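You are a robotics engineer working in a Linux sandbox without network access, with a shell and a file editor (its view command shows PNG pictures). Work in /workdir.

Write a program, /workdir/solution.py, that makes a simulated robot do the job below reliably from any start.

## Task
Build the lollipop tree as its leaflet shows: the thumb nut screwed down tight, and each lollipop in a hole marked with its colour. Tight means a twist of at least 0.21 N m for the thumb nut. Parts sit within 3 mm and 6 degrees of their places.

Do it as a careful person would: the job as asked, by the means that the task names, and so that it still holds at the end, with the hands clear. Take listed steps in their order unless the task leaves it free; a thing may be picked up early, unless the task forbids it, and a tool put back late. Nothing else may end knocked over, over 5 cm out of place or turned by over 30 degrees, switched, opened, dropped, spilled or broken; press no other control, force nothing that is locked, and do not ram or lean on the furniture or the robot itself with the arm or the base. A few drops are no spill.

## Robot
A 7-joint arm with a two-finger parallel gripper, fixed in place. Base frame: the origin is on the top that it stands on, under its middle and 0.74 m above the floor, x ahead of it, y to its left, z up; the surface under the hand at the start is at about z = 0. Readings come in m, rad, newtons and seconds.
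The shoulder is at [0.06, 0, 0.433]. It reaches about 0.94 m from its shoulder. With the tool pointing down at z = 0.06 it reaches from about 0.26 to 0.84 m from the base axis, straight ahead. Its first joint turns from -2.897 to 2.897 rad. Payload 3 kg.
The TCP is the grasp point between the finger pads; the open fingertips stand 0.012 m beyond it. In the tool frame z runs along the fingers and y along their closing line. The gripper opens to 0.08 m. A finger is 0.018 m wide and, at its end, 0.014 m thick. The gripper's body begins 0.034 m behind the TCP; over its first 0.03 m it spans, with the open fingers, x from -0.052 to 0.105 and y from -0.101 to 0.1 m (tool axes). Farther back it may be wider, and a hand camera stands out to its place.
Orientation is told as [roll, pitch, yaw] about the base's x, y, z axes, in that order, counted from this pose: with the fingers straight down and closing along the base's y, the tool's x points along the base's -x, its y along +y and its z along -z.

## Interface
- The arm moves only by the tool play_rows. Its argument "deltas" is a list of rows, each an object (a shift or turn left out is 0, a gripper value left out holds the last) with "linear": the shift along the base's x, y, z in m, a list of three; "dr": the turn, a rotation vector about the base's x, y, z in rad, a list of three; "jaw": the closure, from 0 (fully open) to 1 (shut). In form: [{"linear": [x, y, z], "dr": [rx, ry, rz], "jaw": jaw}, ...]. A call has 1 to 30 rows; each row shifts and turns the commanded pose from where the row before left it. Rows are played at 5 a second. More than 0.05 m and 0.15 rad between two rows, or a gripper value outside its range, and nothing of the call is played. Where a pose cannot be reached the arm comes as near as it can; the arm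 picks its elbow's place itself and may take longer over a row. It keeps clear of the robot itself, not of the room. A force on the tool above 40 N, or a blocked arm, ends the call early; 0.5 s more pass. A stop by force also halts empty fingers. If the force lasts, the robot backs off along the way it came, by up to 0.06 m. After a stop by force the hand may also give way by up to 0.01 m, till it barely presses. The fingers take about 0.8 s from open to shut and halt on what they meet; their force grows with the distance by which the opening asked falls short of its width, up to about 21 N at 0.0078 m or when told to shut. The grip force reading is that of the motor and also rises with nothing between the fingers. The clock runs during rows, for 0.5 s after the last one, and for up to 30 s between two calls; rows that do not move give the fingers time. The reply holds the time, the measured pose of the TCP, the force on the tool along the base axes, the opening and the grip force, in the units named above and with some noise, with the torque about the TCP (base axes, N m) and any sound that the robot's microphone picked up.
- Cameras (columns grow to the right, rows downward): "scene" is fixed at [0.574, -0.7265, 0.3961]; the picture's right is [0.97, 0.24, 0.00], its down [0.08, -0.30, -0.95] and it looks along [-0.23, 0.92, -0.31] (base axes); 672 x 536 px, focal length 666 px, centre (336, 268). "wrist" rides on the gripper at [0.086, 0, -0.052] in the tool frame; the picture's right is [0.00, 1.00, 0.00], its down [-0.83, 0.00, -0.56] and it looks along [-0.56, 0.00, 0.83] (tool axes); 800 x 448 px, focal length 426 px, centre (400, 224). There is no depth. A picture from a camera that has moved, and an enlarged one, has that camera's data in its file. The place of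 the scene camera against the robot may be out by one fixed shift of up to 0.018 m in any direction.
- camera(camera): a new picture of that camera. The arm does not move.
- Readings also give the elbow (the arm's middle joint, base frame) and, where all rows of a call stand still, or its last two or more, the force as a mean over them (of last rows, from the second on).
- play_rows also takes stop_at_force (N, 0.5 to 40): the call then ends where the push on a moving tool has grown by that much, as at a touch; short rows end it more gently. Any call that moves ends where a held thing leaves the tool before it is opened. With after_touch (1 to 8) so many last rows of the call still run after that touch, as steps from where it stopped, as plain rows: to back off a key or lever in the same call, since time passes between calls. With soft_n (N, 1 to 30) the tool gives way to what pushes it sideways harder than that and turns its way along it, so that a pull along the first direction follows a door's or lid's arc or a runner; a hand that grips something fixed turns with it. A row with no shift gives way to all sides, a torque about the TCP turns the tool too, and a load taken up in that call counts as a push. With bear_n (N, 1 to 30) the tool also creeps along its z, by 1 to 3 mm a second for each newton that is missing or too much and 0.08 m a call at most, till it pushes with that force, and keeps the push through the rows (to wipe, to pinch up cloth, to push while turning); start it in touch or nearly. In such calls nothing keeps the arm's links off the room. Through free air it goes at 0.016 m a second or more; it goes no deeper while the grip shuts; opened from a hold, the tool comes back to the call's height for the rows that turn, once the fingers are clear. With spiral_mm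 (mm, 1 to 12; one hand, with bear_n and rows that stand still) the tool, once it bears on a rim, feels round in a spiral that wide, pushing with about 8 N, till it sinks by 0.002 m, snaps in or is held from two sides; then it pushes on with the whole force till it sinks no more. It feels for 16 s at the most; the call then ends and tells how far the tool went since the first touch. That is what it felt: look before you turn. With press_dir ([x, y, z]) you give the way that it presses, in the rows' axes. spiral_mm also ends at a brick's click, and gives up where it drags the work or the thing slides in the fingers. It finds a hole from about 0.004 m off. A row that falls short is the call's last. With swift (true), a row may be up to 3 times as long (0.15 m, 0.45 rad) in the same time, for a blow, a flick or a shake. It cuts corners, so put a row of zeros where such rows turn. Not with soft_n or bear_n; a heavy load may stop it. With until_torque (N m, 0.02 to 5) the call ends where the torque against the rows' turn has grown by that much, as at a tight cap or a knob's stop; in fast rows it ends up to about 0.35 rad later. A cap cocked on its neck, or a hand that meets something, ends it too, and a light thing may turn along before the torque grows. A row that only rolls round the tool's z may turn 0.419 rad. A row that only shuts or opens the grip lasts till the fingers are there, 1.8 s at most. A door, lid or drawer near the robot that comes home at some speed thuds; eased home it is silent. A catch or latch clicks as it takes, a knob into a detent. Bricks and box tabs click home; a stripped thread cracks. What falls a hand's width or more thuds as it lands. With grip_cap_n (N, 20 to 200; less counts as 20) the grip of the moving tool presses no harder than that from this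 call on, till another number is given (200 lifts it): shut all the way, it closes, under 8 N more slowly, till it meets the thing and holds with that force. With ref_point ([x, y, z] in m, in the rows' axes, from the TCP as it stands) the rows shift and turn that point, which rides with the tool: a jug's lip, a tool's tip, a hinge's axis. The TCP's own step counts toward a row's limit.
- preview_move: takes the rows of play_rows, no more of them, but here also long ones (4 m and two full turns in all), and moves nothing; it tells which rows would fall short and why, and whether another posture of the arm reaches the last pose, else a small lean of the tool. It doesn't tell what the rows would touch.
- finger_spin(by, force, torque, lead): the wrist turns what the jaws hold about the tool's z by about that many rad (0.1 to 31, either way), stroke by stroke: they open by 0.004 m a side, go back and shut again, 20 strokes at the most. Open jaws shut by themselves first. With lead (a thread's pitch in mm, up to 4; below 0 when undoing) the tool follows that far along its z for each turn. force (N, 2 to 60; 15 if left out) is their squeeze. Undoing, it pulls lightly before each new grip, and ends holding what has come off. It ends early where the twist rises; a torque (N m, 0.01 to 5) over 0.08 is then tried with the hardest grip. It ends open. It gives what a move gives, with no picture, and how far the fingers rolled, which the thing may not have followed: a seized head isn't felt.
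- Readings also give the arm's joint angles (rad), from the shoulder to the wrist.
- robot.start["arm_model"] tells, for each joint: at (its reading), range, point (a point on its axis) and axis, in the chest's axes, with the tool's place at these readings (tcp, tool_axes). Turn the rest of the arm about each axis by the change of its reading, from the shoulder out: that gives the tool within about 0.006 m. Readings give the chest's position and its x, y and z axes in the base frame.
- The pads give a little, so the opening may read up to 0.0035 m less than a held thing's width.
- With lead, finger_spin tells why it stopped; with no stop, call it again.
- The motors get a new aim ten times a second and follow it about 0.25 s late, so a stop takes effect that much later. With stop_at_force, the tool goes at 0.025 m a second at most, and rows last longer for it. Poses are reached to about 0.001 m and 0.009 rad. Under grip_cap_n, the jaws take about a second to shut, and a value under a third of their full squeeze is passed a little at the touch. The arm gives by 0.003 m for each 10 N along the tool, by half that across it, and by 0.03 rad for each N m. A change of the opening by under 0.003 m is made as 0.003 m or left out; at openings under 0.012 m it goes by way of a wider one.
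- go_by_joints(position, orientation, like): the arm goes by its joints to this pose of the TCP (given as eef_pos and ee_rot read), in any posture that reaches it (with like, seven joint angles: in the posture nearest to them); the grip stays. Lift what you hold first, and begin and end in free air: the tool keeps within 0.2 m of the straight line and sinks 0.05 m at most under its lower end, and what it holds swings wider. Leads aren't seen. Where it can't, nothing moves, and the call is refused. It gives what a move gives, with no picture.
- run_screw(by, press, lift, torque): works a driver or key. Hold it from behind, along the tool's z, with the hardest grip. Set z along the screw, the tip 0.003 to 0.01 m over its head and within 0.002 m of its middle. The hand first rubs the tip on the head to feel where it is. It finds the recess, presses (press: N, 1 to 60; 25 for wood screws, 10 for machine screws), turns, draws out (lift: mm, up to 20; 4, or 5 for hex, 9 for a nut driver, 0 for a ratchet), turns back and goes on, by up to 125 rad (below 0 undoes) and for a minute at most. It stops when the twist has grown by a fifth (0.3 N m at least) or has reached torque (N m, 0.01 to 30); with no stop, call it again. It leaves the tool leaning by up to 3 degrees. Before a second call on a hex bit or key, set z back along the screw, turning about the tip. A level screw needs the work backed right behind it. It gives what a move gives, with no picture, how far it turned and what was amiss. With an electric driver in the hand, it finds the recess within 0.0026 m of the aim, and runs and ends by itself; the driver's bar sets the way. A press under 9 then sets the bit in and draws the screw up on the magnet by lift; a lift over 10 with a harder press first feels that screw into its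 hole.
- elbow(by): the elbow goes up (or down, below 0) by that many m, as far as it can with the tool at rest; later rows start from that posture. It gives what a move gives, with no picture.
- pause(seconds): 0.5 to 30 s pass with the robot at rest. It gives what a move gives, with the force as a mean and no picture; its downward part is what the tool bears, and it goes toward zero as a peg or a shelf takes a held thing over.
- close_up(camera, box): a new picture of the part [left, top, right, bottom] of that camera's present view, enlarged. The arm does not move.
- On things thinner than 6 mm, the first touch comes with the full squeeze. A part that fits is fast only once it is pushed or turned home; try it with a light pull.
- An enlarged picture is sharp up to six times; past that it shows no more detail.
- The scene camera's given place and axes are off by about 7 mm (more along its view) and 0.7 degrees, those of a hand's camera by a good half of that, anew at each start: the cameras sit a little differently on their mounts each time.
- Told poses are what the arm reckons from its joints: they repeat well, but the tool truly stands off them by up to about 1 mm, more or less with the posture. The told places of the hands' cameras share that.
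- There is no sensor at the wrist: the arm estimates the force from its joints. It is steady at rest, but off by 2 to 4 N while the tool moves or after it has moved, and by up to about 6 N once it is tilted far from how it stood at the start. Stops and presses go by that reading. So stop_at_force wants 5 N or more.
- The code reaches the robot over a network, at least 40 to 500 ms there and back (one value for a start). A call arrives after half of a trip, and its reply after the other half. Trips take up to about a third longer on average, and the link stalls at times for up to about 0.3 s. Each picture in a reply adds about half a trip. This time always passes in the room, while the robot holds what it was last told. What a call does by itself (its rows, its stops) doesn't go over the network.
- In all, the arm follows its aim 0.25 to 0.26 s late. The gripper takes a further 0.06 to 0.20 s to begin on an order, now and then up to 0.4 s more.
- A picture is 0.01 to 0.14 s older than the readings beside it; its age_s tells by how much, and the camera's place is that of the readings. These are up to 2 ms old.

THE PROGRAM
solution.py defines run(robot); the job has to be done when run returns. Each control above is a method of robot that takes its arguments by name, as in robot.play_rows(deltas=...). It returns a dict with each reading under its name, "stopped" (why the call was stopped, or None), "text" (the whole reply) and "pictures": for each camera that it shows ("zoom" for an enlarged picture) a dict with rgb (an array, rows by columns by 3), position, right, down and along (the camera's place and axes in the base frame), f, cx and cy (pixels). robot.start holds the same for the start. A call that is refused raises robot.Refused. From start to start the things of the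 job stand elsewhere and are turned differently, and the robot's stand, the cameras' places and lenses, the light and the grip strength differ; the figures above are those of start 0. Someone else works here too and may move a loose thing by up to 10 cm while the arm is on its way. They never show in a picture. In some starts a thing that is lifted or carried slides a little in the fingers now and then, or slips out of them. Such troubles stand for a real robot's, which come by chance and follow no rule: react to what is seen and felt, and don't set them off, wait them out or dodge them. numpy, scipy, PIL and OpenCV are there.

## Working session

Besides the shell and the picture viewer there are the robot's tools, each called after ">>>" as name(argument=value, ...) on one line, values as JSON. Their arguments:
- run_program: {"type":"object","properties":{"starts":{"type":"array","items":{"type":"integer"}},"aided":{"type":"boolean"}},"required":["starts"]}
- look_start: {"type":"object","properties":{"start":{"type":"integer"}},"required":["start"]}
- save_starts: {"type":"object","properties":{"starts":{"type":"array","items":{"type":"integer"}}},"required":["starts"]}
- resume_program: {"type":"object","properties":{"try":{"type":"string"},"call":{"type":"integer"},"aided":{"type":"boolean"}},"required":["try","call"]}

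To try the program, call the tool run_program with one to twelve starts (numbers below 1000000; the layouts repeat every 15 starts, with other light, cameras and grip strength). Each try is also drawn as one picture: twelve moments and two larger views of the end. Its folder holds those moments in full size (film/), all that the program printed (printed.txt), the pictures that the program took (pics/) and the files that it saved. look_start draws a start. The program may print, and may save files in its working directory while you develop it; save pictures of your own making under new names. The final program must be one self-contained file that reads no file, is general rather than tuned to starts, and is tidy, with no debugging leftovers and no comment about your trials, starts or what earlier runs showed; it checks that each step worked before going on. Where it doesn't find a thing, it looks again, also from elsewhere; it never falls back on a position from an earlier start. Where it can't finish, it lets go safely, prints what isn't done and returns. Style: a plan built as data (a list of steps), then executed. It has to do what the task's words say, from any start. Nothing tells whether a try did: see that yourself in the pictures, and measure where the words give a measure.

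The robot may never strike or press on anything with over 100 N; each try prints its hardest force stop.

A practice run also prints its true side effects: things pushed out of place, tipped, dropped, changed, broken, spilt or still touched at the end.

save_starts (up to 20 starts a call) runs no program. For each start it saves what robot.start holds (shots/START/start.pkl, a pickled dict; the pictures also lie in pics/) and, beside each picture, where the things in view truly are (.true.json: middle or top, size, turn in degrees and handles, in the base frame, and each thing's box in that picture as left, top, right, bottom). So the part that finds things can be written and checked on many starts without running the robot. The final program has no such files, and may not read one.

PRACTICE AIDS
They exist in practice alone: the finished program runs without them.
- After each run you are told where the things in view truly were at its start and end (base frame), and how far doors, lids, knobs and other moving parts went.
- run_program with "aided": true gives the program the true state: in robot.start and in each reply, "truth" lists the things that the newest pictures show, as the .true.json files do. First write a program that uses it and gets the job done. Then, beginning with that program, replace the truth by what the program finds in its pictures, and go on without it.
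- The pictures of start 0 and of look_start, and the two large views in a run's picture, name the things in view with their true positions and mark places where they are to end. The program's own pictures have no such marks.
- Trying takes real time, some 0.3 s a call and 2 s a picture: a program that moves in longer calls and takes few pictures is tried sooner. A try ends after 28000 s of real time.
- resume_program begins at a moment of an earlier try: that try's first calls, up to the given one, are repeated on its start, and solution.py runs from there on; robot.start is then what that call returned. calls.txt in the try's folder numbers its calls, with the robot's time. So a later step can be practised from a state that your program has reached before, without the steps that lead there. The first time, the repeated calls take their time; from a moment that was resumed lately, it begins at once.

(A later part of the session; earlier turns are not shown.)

```bash
cd /workdir; ls; ls dev src; wc -l src/*.py; cat src/j_steps.py
```

```text
dev
pics
runs
shots
solution.py
src
start0
dev:
__pycache__
at.sh
bench0.pkl
bench1.pkl
bench10.pkl
bench11.pkl
bench12.pkl
bench13.pkl
bench14.pkl
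bench2.pkl
bench3.pkl
bench4.pkl
bench5.pkl
bench6.pkl
bench7.pkl
bench8.pkl
bench9.pkl
build.sh
col.py
dbg.py
ev.sh
exp_first.py
exp_nut.py
exp_pull.py
exp_turn.py
fake.py
feas.py
feas2.py
g1.py
g2.py
g3.py
g4.py
g5.py
g6.py
g7.py
g8.py
g9.py
good_038.py
h.py
held.py
j1.py
j2.py
j3.py
j4.py
j5.py
kin.py
kin0.py
ld.py
lint.py
m1.py
m2.py
m3.py
m4.py
m5.py
m_scene0.png
m_scene1.png
m_scene2.png
m_wrist0.png
m_wrist1.png
m_wrist2.png
main.py
maps.png
maps.py
mont.py
off.py
ov.py
own.py
pr.sh
sc0.npy
sim.py
sub.py
t.png
t1.py
t2.png
t2.py
t3.png
t3.py
t4.py
tile.py
tips.py
trace_.py
vis.py
why.py
world0.pkl
world1.pkl
world10.pkl
world11.pkl
world12.pkl
world13.pkl
world14.pkl
world2.pkl
world3.pkl
world4.pkl
world5.pkl
world6.pkl
world7.pkl
world8.pkl
world9.pkl
wrapper.py
xs.sh

src:
a_head.py
b_arm.py
c_robot.py
d_sight.py
e_things.py
f_find.py
g_bench.py
h_plan.py
i_hand.py
j_steps.py
   138 src/a_head.py
   407 src/b_arm.py
    80 src/c_robot.py
   215 src/d_sight.py
   359 src/e_things.py
   356 src/f_find.py
   206 src/g_bench.py
   386 src/h_plan.py
   192 src/i_hand.py
   331 src/j_steps.py
  2670 total


# ---------------------------------------------------------------- the steps

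STROKE, SEATING_TWIST = 2.6, 0.15
TIGHTENING_TWISTS = 0.3, 0.3, 0.3, 0.26, 0.26, 0.23, 0.23  # the lower ones are for when something slips at the higher
ROCKING = 0.0095, -0.006, 0.0095, -0.006, 0.0
HOLE_CAPTURE = 0.0013  # how far off a hole's middle a tip still slips in


def rock(bench, lollipop, way):
    """Rocks the head of a standing lollipop to and fro along a way, between open fingers."""
    arm, facing = bench.arm, replace(lollipop, axes=rz(bearing(way)) @ DOWN)
    offers = fittings(bench, bench.room(lollipop), [facing], ROCKING_HOLD, rad([90, -90]))
    visit = need(first(offers), "reach the lollipop")
    arm.grip(visit.gap)
    bench.travel(visit.empty.q)
    come_in(bench, visit.empty, visit.place, visit.axes)
    arm.move(visit.place + np.outer(ROCKING, unit(way)), step=0.0032)
    withdraw(bench)
    bench.known = False


def empty_block(bench):
    """Draws a lollipop out of its block; if it is jammed at the edge of its hole, rocks it loose instead."""
    lollipop, block = first(bench.in_blocks().items())
    views = bench.look_closely(lollipop, lollipop.place + 0.04 * lollipop.stick, 0.06)
    seen, way = find_stance(need(views, "look at the block"), lollipop, block)
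    lollipop.place, lollipop.axes = seen.place, seen.axes
    if norm(way) > 0.002:
        return rock(bench, lollipop, way)
    make_room_for(bench, [lollipop])


def measure_post(bench):
    """Looks down on the post for its exact place and the heading of its flats."""
    foot = bench.find("foot")
    distance, azimuth, tilt, roll = grid([0.15, 0.19, 0.25], spins(45), rad([0, 6, 12]), spins(20))
    distance, azimuth, tilt, roll = (a[(tilt > 0) | (azimuth == 0)] for a in (distance, azimuth, tilt, roll))
    view = bench.look_at(foot.place + POST_SHOULDER * UP, distance, azimuth, tilt, roll, 8 * distance + 8 * tilt)
    seen = bench.look_again(foot, view, reaches=WIDE)
    post = find_post(bench.zoom(view, seen.world(circle(0.016, POST_SHOULDER))), seen)
    foot.place, foot.axes, bench.post_measured = post.place, post.axes, True


def slide_foot(bench, site):
    """Moves the foot by its post, just clear of the table."""
    arm, foot, lift = bench.arm, bench.find("foot"), 0.008 * UP
    room = bench.room(foot)
    for visit in visits(bench, room, [foot.taken_as(Post)], POST_HOLDS, spins(90)):
        place, axes = tool_poses(site.place, site.axes, visit.held.place, visit.held.axes)
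        above = settle(visit.empty.q, place + visit.empty.shifts[-1], axes)
        path = None if above is None else track(above, [place], axes)
        if path is not None and clearance(room, path, visit.gap).min() > 0.01:
            take(bench, replace(visit, thing=foot, loaded=replace(visit.loaded, shifts=np.array([0 * lift, lift]))))
            arm.move(place + lift, axes, step=0.012)
            arm.move(arm.aim[0] - 1.2 * lift, stop_at_force=8)
            foot, bench.post_measured = bench.held.moved(arm.place, arm.axes), False
            return let_go(bench, visit, Foot("foot", at_height(foot.place, 0), rz(foot.yaw)))
    raise NoWay("there is no way to slide the foot")


def clear_site(bench):
    """Shifts a part from beside the foot, as long as there is one that the tree would keep the hand from."""
    parts = crowding(bench)
    if parts:
        return make_room_for(bench, parts)
    bench.cleared_at = bench.find("foot").place


def place_foot(bench):
    """Slides the foot to where the hand can reach all the holes, unless it stands so."""
    measure_post(bench)
    site = better_site(bench)
    if site:
        return slide_foot(bench, site)
    bench.handy_at = bench.find("foot").place


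def foot_stayed(bench, place):
    """Whether the foot still stands at the place, or has been built on."""
    built_on = bench.screwed_down or any(map(bench.on_post, bench.named("large tier")))
    return built_on or (place is not None and any(norm(foot.place - place) < 0.01 for foot in bench.named("foot")))


def measure_held_tier(bench):
    view = bench.picture()
    tier = fit(bench.held.moved(*view.hand), [view], ANYHOW, WIDE, (0.002, 0.04))
    if not confirmed(tier, [view]):
        raise Trouble(f"the {tier.name} is askew in the fingers")
    bench.held = fit(tier.taken_as(WholeTier), [view], ANYHOW, FINE, (0.001, 0.02)).taken_as(Tier).seen_from(*view.hand)


def feel_for_post(bench):
    bench.arm.play([{}] * 5, bear_n=10, spiral_mm=4, press_dir=[0, 0, -1])


def lower_tier(bench, visit, seat):
    """Threads the held tier on the post and lowers it to its seat."""
    measure_held_tier(bench)
    place, axes = tool_poses(seat.place, seat.axes, bench.held.place, bench.held.axes)
    come_in(bench, visit.loaded, place, axes, short=STUD_TOP + 0.006 - seat.place[2])
    for attempt in range(4):
        above = press_down(bench, place, 0.004, 10)
        if above < 0.003:
            break
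        if attempt % 2:
            feel_for_post(bench)
    if abs(above) > 0.004:
        raise Trouble(f"the {seat.name} did not slide down to its seat")


def mount_tier(bench, name):
    if not bench.post_measured and not bench.mounted("large tier") and not bench.on_post(bench.find(name)):
        measure_post(bench)
    tier, foot = bench.find(name), bench.find("foot")
    seat = Tier(name, at_height(foot.place, tier.kind.seat), foot.axes)
    pick = pick_for_post(bench, tier, seat, spins(90),
                         lambda places, axes, _: 0.6 * np.abs(wrap(bearing(axes[..., 2]) - tier.yaw, np.pi / 2)))
    if pick is None:
        return make_room_for(bench, [tier])
    take(bench, pick)
    with trying(bench, pick):
        measure_held_tier(bench)
        visit = carry(bench, fittings(bench, bench.room(), [seat], bench.holds.only(bench.held), spins(90)))
        with trying(bench, visit):
            lower_tier(bench, visit, seat)
    let_go(bench, visit, seat)
    bench.follow_tree(seat, bench.picture())


def wound_wrist(places, axes, _):
    """How much a hand that points down is disliked for a last joint that is not wound back for a stroke."""
    wrist = bearing(places - SHOULDER) - bearing(-axes[..., 0])
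    return 3 * np.maximum(0, np.abs(wrap(wrist - (JOINT_LOW[6] + JOINT_HIGH[6] - STROKE) / 2)) - 0.4)


def set_nut_on_stud(bench, pick, seat):
    take(bench, pick)
    visit = carry(bench, fittings(bench, bench.room(), [seat], bench.holds.only(bench.held), spins(10), wound_wrist))
    axis = bench.follow_tree(bench.find("small tier"), bench.picture()).place
    place, axes = tool_poses(at_height(axis, NUT_SEAT), seat.axes, bench.held.place, bench.held.axes)
    come_in(bench, visit.loaded, place, axes, short=STUD_TOP + 0.006 - NUT_SEAT)
    if press_down(bench, place, 0.002, 6) > THREAD_LENGTH + 0.003:
        feel_for_post(bench)
    offset = bench.arm.place - place
    if abs(offset[2] - THREAD_LENGTH) > 0.003 or norm(offset[:2]) > 0.0025:
        raise Trouble("the nut did not settle on the stud")
    bench.held = None
    bench.things.append(replace(seat, place=at_height(axis, NUT_SEAT)))


def twist_nut(arm, wound_back, by, force, torque):
    """Turns the nut in strokes from a pose of the hand, and tells whether the twist rose to the torque."""
    wound = (turn_between(arm.aim[1], wound_back)[2] + 0.8) % (2 * np.pi) - 0.8
    for axes in (rz(-wound / 2) @ wound_back, wound_back):
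        arm.move(arm.aim[0], axes)
    try:
        reply = arm.call("finger_spin", by=by, force=force, torque=torque, lead=THREAD_PITCH_MM)
    finally:
        arm.aim = arm.place, arm.axes
        arm.grip(nut_holds().gaps[1])
    if reply["finger_gap"] < EMPTY_GAP:
        raise Trouble("the nut is not between the fingers")
    return "torque" in (reply["stopped"] or "")


def spin_nut(bench):
    """Runs the nut down, tightens it with the hardest grip, and tells whether it was twice felt to be tight."""
    twist = partial(twist_nut, bench.arm, bench.arm.aim[1])
    seated = any(twist(6 * STROKE, 15, SEATING_TWIST) for _ in range(6))
    tight = 2 in accumulate(int(twist(STROKE / 2, 60, torque)) for torque in TIGHTENING_TWISTS)
    bench.way_out = bench.arm.place + np.array([0 * UP, 0.06 * UP])
    withdraw(bench)
    return seated and tight


def check_nut_seated(bench):
    """Finds the tree under the hand, which may have turned with the nut, and measures the nut's height."""
    view, tier, nut = bench.picture(), bench.find("large tier"), bench.find("nut")
    guesses = [Tier(tier.name, at_height(bench.arm.place, tier.kind.seat), rz(tier.yaw - turn))
               for turn in rad(np.arange(0, 90, 3))]
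    bench.move_tree(tier, max(guesses, key=lambda guess: support(guess, view, reach=0.004)[0]))
    for name in TIERS:
        bench.follow_tree(bench.find(name), view)
    nut.place = at_height(nut.place, NUT_SEAT)
    if bench.look_again(nut, view, (2,), WIDE).place[2] > NUT_SEAT + 0.0025:
        raise Trouble("the nut did not come down to its seat")


def screw_nut(bench):
    nut = bench.find("nut")
    seat = Nut("nut", at_height(bench.find("foot").place, NUT_SEAT), np.eye(3))
    if bench.on_post(nut):
        offers = picks(bench, bench.room(nut), nut, nut_holds(), dislike=wound_wrist)
        approach(bench, need(first(offers), "reach the nut"))
    elif pick := nut.upright and pick_for_post(bench, nut, seat, spins(10)):
        set_nut_on_stud(bench, pick, seat)
    else:
        return make_room_for(bench, [nut])
    tight = spin_nut(bench)
    check_nut_seated(bench)
    bench.screwed_down, bench.nut_tight = True, tight


def hover_over_hole(bench, colour):
    """Holds the lollipop upright with its tip just over a free hole, and returns the visit and a picture from there."""
    for _ in range(3):
        withdraw(bench)
        visit = carry(bench, plantings(bench, standing_in(bench, colour), bench.holds.only(bench.held)))
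        with trying(bench, visit):
            views = [bench.picture()]
            come_in(bench, visit.loaded, visit.place, visit.axes, short=HOLE_DEPTH + 0.01)
        views.append(bench.picture())
        bench.held = find_held_lollipop(views, visit.held)
        if norm(bench.held.stick - visit.held.stick) < 0.06 and norm(bench.held.place - visit.held.place) < 0.003:
            break
    return visit, views[-1]


def put_tip_in(bench, hole):
    """Lowers the stick into the hole and tells whether it went in; after a miss, tries the likeliest spot left."""
    arm = bench.arm

    def tip():
        return bench.held.moved(arm.place, arm.axes).tip

    along, across = grid(np.arange(-0.008, 0.0081, 0.0004), np.arange(-0.004, 0.0041, 0.0004))
    sight = arm.axes @ (bench.held.tip - bench.camera.seat)
    spots = hole + np.column_stack([along, across, 0 * along]) @ rz(bearing(sight)).T
    odds = (1 + (along / 0.003) ** 2 + (across / 0.0014) ** 2) ** -2
    caught = np.exp(-(norm(spots[:, None] - spots) / HOLE_CAPTURE) ** 4)
    for _ in range(10):
        spot = spots[(caught @ odds).argmax()]
        for height in (0.007, 0.005, 0.0035):
            if arm.move(arm.aim[0] + spot + height * UP - tip(), step=0.004):
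                return False
            if norm((spot - tip())[:2]) < 0.0005:
                break
        if press_down(bench, arm.place + (hole - tip() - HOLE_DEPTH)[2] * UP, 0.0015, 10) < HOLE_DEPTH / 2:
            return True
        odds = odds * (1 - 0.85 * caught[norm(spots - tip()).argmin()])
        arm.move(arm.aim[0] + 0.008 * UP)
    return False


def stand_in_hole(bench, colour):
    """Puts the held lollipop into a free hole of its colour, and returns the visit and the hole."""
    for _ in range(2):
        visit, view = hover_over_hole(bench, colour)
        tier, k = min(bench.holes(colour), key=lambda hole: norm(hole[0].holes()[hole[1]][1] - visit.thing.tip))
        hole = bench.follow_tree(tier, view).holes()[k][1]
        if put_tip_in(bench, hole):
            return visit, hole
        bench.setbacks.append(visit)
    raise Trouble(f"the {bench.held.title} did not find its hole")


def plant_lollipop(bench, colour):
    if not bench.loose(colour) or not standing_in(bench, colour):
        raise Trouble(f"no {colour} lollipop or no hole for it was found")
    pick = pick_for_planting(bench, colour)
    if pick is None:
        return make_room_for(bench, bench.loose(colour))
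    take(bench, pick)
    with trying(bench, pick):
        bench.held = find_held_lollipop([bench.picture()], bench.held)
        visit, hole = stand_in_hole(bench, colour)
    lollipop = standing(colour, hole)
    let_go(bench, visit, lollipop)
    bench.look_again(lollipop.taken_as(WrappedHead), bench.picture(), FREE, WIDE)


def planted_enough(bench, colour, count):
    return sum(map(bool, bench.planted(colour))) >= count


# ---------------------------------------------------------------- the plan

@dataclass(frozen=True)
class Step:
    goal: str
    act: Callable
    done: Callable
    vital: bool = True  # whether the later steps depend on it
    patience: int = 18  # each try uses up one, and a trouble two more


PLAN = [
    Step("the parts found", take_stock, lambda bench: bench.known, patience=60),
    Step("the lollipops out of the blocks", empty_block, lambda bench: not bench.in_blocks(), vital=False),
    Step("room round the foot", clear_site, lambda bench: foot_stayed(bench, bench.cleared_at), vital=False),
    Step("the foot within reach", place_foot, lambda bench: foot_stayed(bench, bench.handy_at), vital=False,
         patience=9),
    *(Step(f"the {name} on the post", partial(mount_tier, name=name), partial(Bench.mounted, name=name))
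      for name in TIERS),
    Step("the thumb nut screwed down", screw_nut, lambda bench: bench.screwed_down, patience=30),
    Step("the thumb nut tight", screw_nut, lambda bench: bench.nut_tight, vital=False, patience=4),
    *(Step(f"{colour} lollipop {count} in its hole", partial(plant_lollipop, colour=colour),
           partial(planted_enough, colour=colour, count=count), vital=False)
      for colour in LOLLIPOP_COLOURS for count in (1, 2, 3, 4)),
    Step("the tree looked over", take_stock, lambda bench: bench.checked),
]


def next_step(bench, spent):
    """The first step that is not done and is still worth a try, or None."""
    for step in PLAN:
        if not step.done(bench):
            if spent[step] < step.patience:
                return step
            if step.vital:
                return None
    return None


def run(robot):
    bench, spent = Bench(robot), Counter()
    while step := next_step(bench, spent):
        spent[step] += 1
        bench.checked = False
        try:
            step.act(bench)
        except (Trouble, ValueError, IndexError, cv2.error) as trouble:  # a fit can fail on too poor a picture
            print(f"{step.goal}: {trouble}; looking again")
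            spent[step] += 2
            bench.known = False
    with suppress(Trouble):
        abandon(bench)
    undone = [step.goal for step in PLAN if not step.done(bench)]
    print("Not done: " + "; ".join(undone) if undone else "The tree is built.")
```

```bash
cd /workdir; cat src/h_plan.py
```

```text
# ---------------------------------------------------------------- planning to take and to leave things

HANDY_COST, SPINNING_REACH = 3.5, 0.33


@dataclass(frozen=True)
class Holds:
    """Ways to hold a thing: its places and axes in the tool's frame, and how much each is disliked."""
    places: np.ndarray
    axes: np.ndarray
    costs: np.ndarray
    width: float  # the opening that is read when it is held
    gaps: tuple  # openings for coming and going, the widest first

    def only(self, held):
        return replace(self, places=held.place[None], axes=held.axes[None], costs=np.zeros(1))


@dataclass
class Way:
    """Straight legs of the tool away from a pose, as the shifts to their corners, and the posture at their end."""
    shifts: np.ndarray
    q: np.ndarray


@dataclass(eq=False)
class Visit:
    """A pose in which the hand takes or leaves a thing, with its ways there when empty and when loaded."""
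    thing: Thing
    holds: Holds
    place: np.ndarray
    axes: np.ndarray
    gap: float
    empty: Way
    loaded: Way
    cost: float

    @property
    def held(self):
        return self.thing.seen_from(self.place, self.axes)


def first(found):
    return next(iter(found), None)


def tool_poses(places, axes, held_places, held_axes):
    """Where the tool is when a thing that it holds so stands so."""
    tools = axes @ np.swapaxes(held_axes, -1, -2)
    return places - (tools @ held_places[..., None])[..., 0], tools


def upright_holds(height, pitches, width, gaps):
    """Holds on a standing thing's axis at a height, with the hand leaning by the pitches, the first one liked best."""
    axes = np.swapaxes(ry(rad(pitches)) @ DOWN, 1, 2)
    return Holds(-height * axes[..., 2], axes, 2 * np.abs(rad(pitches) - rad(pitches[0])), width, gaps)


def tier_holds(kind, pitches=(57, 50, 64, 72, 40, 30)):
    return upright_holds(kind.height - 0.012, pitches, 2 * kind.hub + 0.0005, (0.06, 0.05))


def nut_holds(pitches=(0,)):
    return upright_holds(0.016, pitches, 0.0305, (0.052, 0.044, 0.039))


def turning_holds():
    """Holds on the nut's middle from any side of its axis; the nearer to its top, the better it can be stood up."""
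    pitch, k = grid(rad(np.arange(-170, 181, 10)), np.arange(3))
    axes = np.swapaxes(ry(pitch) @ DOWN, 1, 2)
    offsets = np.array([(0, 0, 0.002), (-0.003, 0, 0.004), (0.003, 0, 0.004)])
    return replace(nut_holds(), places=offsets[k] - NUT_MIDDLE * axes[..., 2], axes=axes,
                   costs=3 * np.abs(pitch) + 0.3 * (k > 0))


def lying(colour, middle, way):
    """A lollipop that lies on the table with its stick pointing that way."""
    slope = np.arccos((STICK_RADIUS - HEAD_HEIGHT) / STICK_REACH)
    return Lollipop(colour, middle + HEAD_HEIGHT * UP - 0.034 * heading(way), rz(way) @ ry(slope))


def candidates(things, holds, turns):
    """Tool poses for every thing, hold and turn about the thing's axis, with the thing's and the hold's number."""
    t, h, turn = grid(np.arange(len(things)), np.arange(len(holds.costs)), turns)
    places, axes = (np.array([getattr(thing, key) for thing in things]) for key in ("place", "axes"))
    return *tool_poses(places[t], axes[t] @ rz(turn), holds.places[h], holds.axes[h]), t, h


def lollipop_holds(pitches, skews, offsets, stations, width, gaps):
    """Holds by the stick's angles from the fingers, the grasped point's offset and its station along the stick."""
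    pitch, skew, k, station = grid(rad(pitches), rad(skews), np.arange(len(offsets)), stations)
    axes, offset = ry(pitch) @ rx(skew), np.array(offsets)[k]
    costs = 1.5 * np.abs(skew) + (norm(offset * (1.5, 0, 1)) / 0.009) ** 2 + 10 * (station - stations[0])
    holds = Holds(offset - station[:, None] * axes[..., 2], axes, costs, width, gaps)
    shape = Lollipop("", np.zeros(3), np.eye(3)).shape()
    hands = tool_poses(np.zeros(3), np.eye(3), holds.places, axes)
    free = (hand_clearance(shape, *hands, width + 0.003) > -0.001) & (hand_clearance(shape, *hands, gaps[-1]) > 0.0005)
    heights = hand_height(*candidates([lying("", np.zeros(3), 0.0)], holds, spins(15))[:2], gaps[-1])
    free &= heights.reshape(len(costs), -1).max(1) > -0.006
    return Holds(holds.places[free], axes[free], costs[free], width, gaps)


POST_HOLDS = upright_holds(0.128, (0, 15, 30), POST_SIDE, (0.04,))
ROCKING_HOLD = Holds(np.zeros((1, 3)), np.eye(3)[None], np.zeros(1), 0.032, (0.032,))
HEAD_OFFSETS = (0, 0, 0), (0, 0, 0.003), (-0.003, 0, 0.005), (0, 0, 0.007)
HEAD_GRIP = 0.0256, (0.042, 0.036, 0.032)
PLAIN_HOLDS = lollipop_holds([39, 29, 49], [0], HEAD_OFFSETS[2:3], [0.0], *HEAD_GRIP)
PLANTING_HOLDS = lollipop_holds(np.arange(24, 57, 5.0), np.arange(-24, 25, 12), HEAD_OFFSETS, [0.0], *HEAD_GRIP)
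SHIFTING_HOLDS = (
    lollipop_holds(np.arange(-165, 180, 15), np.arange(-45, 46, 15), HEAD_OFFSETS[1:], [0.0], *HEAD_GRIP),
    lollipop_holds(np.arange(-165, 180, 15), [-75, -65, -55, -45, 45, 55, 65, 75],
                   [(x, 0, z) for x in (-0.0055, -0.003, 0, 0.003, 0.0055) for z in (0.005, 0.0075, 0.009)],
                   [0.0], *HEAD_GRIP),
    lollipop_holds(np.r_[-150:-29:15, 30:151:15], [0], [(0, 0, z) for z in (0.003, 0.006, 0.0075, 0.009)],
                   [0.04, 0.05, 0.06, 0.068], 0.003, (0.022, 0.013)),
)


def fitting_holds(camera, thing):
    """The holds with which a thing is built in; of a lollipop the camera has to see the whole stick."""
    if not isinstance(thing, Lollipop):
        return tier_holds(thing.kind) if isinstance(thing, Tier) else nut_holds()
    border = camera.border(PLANTING_HOLDS.places + STICK_REACH * PLANTING_HOLDS.axes[..., 2])
    costs = PLANTING_HOLDS.costs + np.where(border > 25, np.maximum(0, 1 - border / 80) ** 2, np.inf)
    return replace(PLANTING_HOLDS, costs=costs)


def shifting_holds(thing):
    """The families of holds with which a thing can be moved over the table."""
    if isinstance(thing, Lollipop):
        return SHIFTING_HOLDS
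    if isinstance(thing, Tier):
        return [tier_holds(thing.kind, (30, 0, 15, 45, 60, 72))]
    return [nut_holds((0, 15, 30, 45, -15, -30)) if thing.upright else turning_holds()]


def rate_poses(room, places, axes, costs, gap, least, near=None, most=2000):
    """The costs of tool poses with tightness and awkwardness added (infinite: impossible), and their postures."""
    height, postures = hand_height(places, axes, gap), np.zeros((len(places), 7))
    costs = costs + np.where(height > 0.0003, 0.6 * np.maximum(0, 1 - height / 0.003) ** 2, np.inf)
    k = np.flatnonzero(np.isfinite(costs))
    if len(k):
        middle = places[k].mean(0)
        gaps = hand_clearance((room + OWN_BODY).around(middle, 0.21 + norm(places[k] - middle).max()),
                              places[k], axes[k], gap)
        costs[k] += np.where(gaps > least, 2 * np.maximum(0, 1 - gaps / 0.012) ** 2, np.inf)
    order = np.argsort(costs)[:np.isfinite(costs).sum()]
    costs[order[most:]] = np.inf
    for k in np.array_split(order[:most], len(order[:most]) // 400 + 1):
        postures[k], effort = best_postures(room, places[k], axes[k], near)
        costs[k] += effort
    return costs, postures


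def likeness(places, axes, place, turn):
    """1 for tool poses that are the same as the given one, falling to 0 as they differ."""
    return np.exp(-(norm(places - place) / 0.03) ** 2 - 2 * (3 - (axes * turn).sum((1, 2))))


def legs_away(axes, loaded, rise):
    """Ways out from a pose, the plainest first."""
    back = -axes[:, 2]
    backing = [[0.07 * back], [0.07 * back, 0.07 * UP], [0.03 * back, 0.1 * UP], [0.13 * back]]
    rising = [[0.08 * UP], [0.15 * UP]]
    aside = [[length * heading(bearing(back) + turn), *then] for then in ([0.1 * UP], []) for length in (0.05, 0.12)
             for turn in rad([0, 45, -45, 90, -90, 135, -135, 180])]
    if rise:
        return [[rise * UP] + legs for legs in [[], [0.04 * UP]] + backing + rising + aside]
    return ((rising + backing if loaded else backing + rising)
            + [[start] + legs for legs in aside for start in (0.032 * UP, 0.008 * UP, 0.035 * back)])


def find_way(room, q, gap, load=None, rise=0.0):
    """A way out from a posture on which nothing gets tighter than it is there."""
    place, axes = tool_pose(q)
    near = (room + OWN_BODY).around(place, 0.45)

    def gaps_at(shifts):
        poses = place + shifts, np.broadcast_to(axes, (len(shifts), 3, 3))
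        found = np.minimum(hand_clearance(near, *poses, gap), 4 * hand_height(*poses, gap))
        return np.column_stack([found] + ([] if load is None else [load_clearance(near, *poses, load)]))

    needed = np.minimum(gaps_at(np.zeros((1, 3))), 0.005) - 0.001
    if rise:
        needed[:, 1:][needed[:, 1:] < 0] = -1  # what is threaded on or stuck in something
    for legs in legs_away(axes, load is not None, rise):
        corners = np.cumsum([np.zeros(3)] + legs, 0)
        between = np.vstack([np.linspace(a, b, int(norm(b - a) / 0.007) + 2) for a, b in pairwise(corners)])
        if (gaps_at(corners[-1:]).min() > 0.016
                and all((gaps_at(part) > needed).all() for part in (between[2::5], between))):
            path = track(q, place + corners[1:], axes)
            if (path is not None and np.min(arm_clearance(room, path)) > 0
                    and joint_room(path).min() > min(joint_room(q), 0.07) - 0.008):
                return Way(corners, path[-1])
    return None


def visits(bench, room, things, holds, turns, dislike=None, least=0.0015, rise=0.0):
    """Visits at which the hand holds one of the things where it stands or is to stand, the best first."""
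    places, axes, t, h = candidates(things, holds, turns)
    costs = holds.costs[h] + (0 if dislike is None else dislike(places, axes, t))
    for setback in bench.setbacks:
        costs = costs + 3 * likeness(places, axes, setback.place, setback.axes) + (norm(places - setback.place) < 0.02)
    costs, postures = rate_poses(room, places, axes, costs, holds.gaps[-1], least, bench.arm.q, most=600)
    for _ in range(10):
        k = costs.argmin()
        if np.isinf(costs[k]):
            return
        thing, pose = things[t[k]], (places[k:k + 1], axes[k:k + 1])
        rooms = [min(hand_clearance(room + OWN_BODY, *pose, gap)[0], 4 * hand_height(*pose, gap)[0], 0.004)
                 for gap in holds.gaps]
        gap = holds.gaps[np.argmax(np.array(rooms) > rooms[-1] - 0.0004)]
        load = thing.seen_from(places[k], axes[k]).shape().balls
        loaded = find_way(room, postures[k], holds.width, load, rise)
        empty = loaded and find_way(room + thing.shape(), postures[k], gap)
        if empty:
            yield Visit(thing, holds, places[k], axes[k], gap, empty, loaded, costs[k])
        costs += 2 * likeness(places, axes, places[k], axes[k])
        costs[k] = np.inf


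def tiers_on(foot):
    return [Tier(name, at_height(foot.place, kind.seat), foot.axes) for name, kind in TIERS.items()]


def grown_tree(foot):
    """The room that the tree will take when it is finished."""
    return sum((tier.shape() for tier in tiers_on(foot)),
               Shape(drums=[foot.drum(0.088, 0.06, 0.134), foot.drum(0.052, 0.1, 0.194)]))


def drawing_out(bench, thing):
    """How far a thing has to go straight up before it is free."""
    if isinstance(thing, Lollipop):
        return 0.045 * (thing.stick[2] < -0.95)
    return (STUD_TOP + 0.03 - thing.place[2]) * (thing.place[2] > 0.03 and bench.on_post(thing))


def picks(bench, room, thing, holds, least=0.0015, dislike=None):
    return visits(bench, room, [thing], holds, spins(10), dislike, least, drawing_out(bench, thing))


def fittings(bench, room, targets, holds, turns, dislike=None):
    return visits(bench, room, targets, holds, turns, dislike, 0.001, drawing_out(bench, targets[0]))


def fit_for(room, target, holds, turns):
    """The holds, each with the cost added of bringing the thing to its target with it."""
    places, axes, _, h = candidates([target], holds, turns)
    costs = rate_poses(room, places, axes, holds.costs[h], holds.gaps[-1], 0.003)[0]
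    return replace(holds, costs=costs.reshape(len(holds.costs), -1).min(1))


def resting_places(bench, thing):
    """Poses for the thing on free parts of the table from which it is easy to take again, and their costs."""
    place, yaw = bench.leaflet
    tall = sum(map(grown_tree, bench.named("foot")), leaflet_shape(place, yaw) + STAND)
    room = sum(map(grown_tree, bench.named("foot")), bench.room(thing))
    spots = np.column_stack(grid(np.arange(-0.42, 0.46, 0.025), np.arange(-0.46, -0.07, 0.025), [0]))
    spots = place + spots @ rz(yaw).T
    free = (room + STAND).distance(spots + HEAD_HEIGHT * UP) - thing.radius
    costs = (np.where(free > 0.005, 4 * np.maximum(0, 1 - free / 0.09) ** 2, np.inf) + 4 * np.abs(norm(spots) - 0.52)
             + 6 * np.maximum(0, 1 - tall.solid_distance(spots + 0.07 * UP) / 0.2) ** 2 + norm(spots - bench.arm.place))
    things, prices = [], []
    for _ in range(6):
        spot = spots[costs.argmin()]
        if isinstance(thing, Lollipop):
            things += [lying(thing.name, spot, way) for way in spins(30)]
        else:
            things += [replace(thing, place=spot, axes=np.eye(3))]
        prices += [costs.min()] * (len(things) - len(prices))
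        costs[norm(spots - spot) < 0.1] = np.inf
    holds = PLAIN_HOLDS if isinstance(thing, Lollipop) else fitting_holds(bench.camera, thing)
    places, axes, _, _ = candidates(things, holds, [np.pi] if isinstance(thing, Lollipop) else spins(30))
    retaking = rate_poses(room, places, axes, 0.0, holds.gaps[0], 0.008)[0].reshape(len(things), -1)
    return things, prices + np.minimum(np.sort(retaking)[:, 1], 6)


def ways_to_leave(thing):
    """Poses in which a thing may be let go on its resting place, each with how much it is disliked."""
    if isinstance(thing, Lollipop):
        return [(thing.shifted(lift * UP), 150 * lift) for lift in (0.001, 0.004, 0.008)]
    if isinstance(thing, Nut):
        return [(nut, 0.07 * lean) for lean in (0, 20, 60, 90, 105) for nut in thing.leaning([lean])]
    return [(thing, 0.0)]


def layings(bench, held, holds, places=None):
    """Visits at which the held thing can be put down."""
    ways = [(way, cost + dislike) for thing, cost in zip(*places or resting_places(bench, held))
            for way, dislike in ways_to_leave(thing)]
    things, costs = zip(*ways)
    return visits(bench, bench.room(), things, holds.only(held), spins(15),
                  lambda places, axes, t: np.array(costs)[t], least=0.005)


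def standing_in(bench, colour):
    """A lollipop as it is to stand in each free hole of the colour, those nearest the robot first."""
    holes = [tier.holes()[k][1] for (tier, k), taken in zip(bench.holes(colour), bench.planted(colour)) if not taken]
    return [standing(colour, hole) for hole in sorted(holes, key=norm)]


def plantings(bench, targets, holds):
    """Visits at which a lollipop is planted, liked less for a later target and where the tree hides the stick."""
    room = bench.room()

    def dislike(places, axes, t):
        eyes = places + axes @ bench.camera.seat + 0.025 * UP
        tips = np.array([target.tip + 0.025 * UP for target in targets])[t]
        lines = np.concatenate([np.linspace(tips + rise * UP, eyes, 12) for rise in (0.0, 0.015, 0.03)])
        return 2.0 * t + 2.5 * (room.around(targets[0].place, 0.35).distance(lines).min(0) < 0.004)

    return fittings(bench, room, targets, holds, spins(7.5), dislike)


def cheapest(found):
    return min(filter(None, found), key=lambda visit: visit.cost, default=None)


def pick_for_planting(bench, colour):
    """The best visit to a loose lollipop that gives a hold with which it can go into a hole, or None."""
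    for target in standing_in(bench, colour):
        holds = fit_for(bench.room(), target, fitting_holds(bench.camera, target), spins(15))
        spare = holds.costs.min()
        offers = [pick for lollipop in bench.loose(colour)
                  for pick in islice(picks(bench, bench.room(lollipop), lollipop, holds), 3) if pick.cost < spare + 4.5]
        for pick in sorted(offers, key=lambda pick: pick.cost):
            if first(plantings(bench, [target], holds.only(pick.held))):
                return pick
    return None


def pick_for_post(bench, thing, target, turns, dislike=None):
    """A visit to a tier or the nut that gives a hold with which it can go on the post, or None."""
    room, holds = bench.room(thing), fitting_holds(bench.camera, thing)
    return first(pick for pick in picks(bench, room, thing, fit_for(room, target, holds, spins(15)), dislike=dislike)
                 if first(fittings(bench, room, [target], holds.only(pick.held), turns)))


def pick_for_shifting(bench, thing, room, least):
    """A visit to the thing that gives a hold with which it can be laid down in a better place, or None."""
    found = [pick for holds in shifting_holds(thing) for pick in islice(picks(bench, room, thing, holds, least), 5)]
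    places = resting_places(bench, thing) if found else None
    return first(pick for pick in sorted(found, key=lambda pick: pick.cost)
                 if first(layings(bench, pick.held, pick.holds, places)))


def crowding(bench):
    """The parts so near the foot that the tree would keep the hand from them."""
    foot = bench.find("foot")
    parts = bench.loose(*LOLLIPOP_COLOURS) + bench.named("nut") + bench.named("small tier")
    room = bench.room(*parts, *bench.named("large tier")) + grown_tree(foot)
    return [part for part in parts if norm((part.place - foot.place)[:2]) < 0.22
            and not first(picks(bench, room, part, fitting_holds(bench.camera, part), 0.003))]


def site_cost(bench, foot):
    """How hard the hardest step of building on this foot would be; near the shoulder the nut is hard to spin."""
    tiers, worst = tiers_on(foot), HANDY_COST + (SPINNING_REACH - norm((foot.place - SHOULDER)[:2])) / 0.005
    room = sum((part.shape() for part in (foot, *tiers)), leaflet_shape(*bench.leaflet))
    for colour in LOLLIPOP_COLOURS:
        for hole in sorted((hole for tier in tiers for mark, hole in tier.holes() if mark == colour), key=norm):
            lollipop = standing(colour, hole)
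            visit = first(fittings(bench, room, [lollipop], PLAIN_HOLDS, spins(15)))
            worst, room = max(worst, visit.cost if visit else 20.0), room + lollipop.shape()
    return worst


def better_site(bench):
    """The foot slid clear of the robot's stand and the leaflet, if some hole is hard to reach where it is."""
    foot = bench.find("foot")
    now = site_cost(bench, foot)
    if now < HANDY_COST:
        return None
    reach, way = grid(np.arange(0, 0.15, 0.02), spins(15))
    paths = np.linspace(foot.place, foot.place + reach[:, None] * heading(way), 12)
    gaps = bench.room(foot).distance(paths + HEAD_HEIGHT * UP).min(0)
    from_stand, from_leaflet = (shape.solid_distance(paths[-1] + 0.08 * UP)
                                for shape in (STAND, leaflet_shape(*bench.leaflet)))
    cramped = np.maximum(0, 0.3 - from_stand) ** 2 + 2 * np.maximum(0, 0.21 - from_leaflet) ** 2 + 0.05 * reach ** 2
    spot = paths[-1, np.where(gaps > min(gaps[0] - 0.001, FOOT_RADIUS + 0.008), cramped, np.inf).argmin()]
    costs = {Foot("foot", spot, rz(foot.yaw + turn)): abs(turn) for turn in rad([0, 15, -15, 30, -30, 45])}
    costs = {site: cost + site_cost(bench, site) for site, cost in costs.items()}
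    return min(costs, key=costs.get) if min(costs.values()) < now - 1 else None
```

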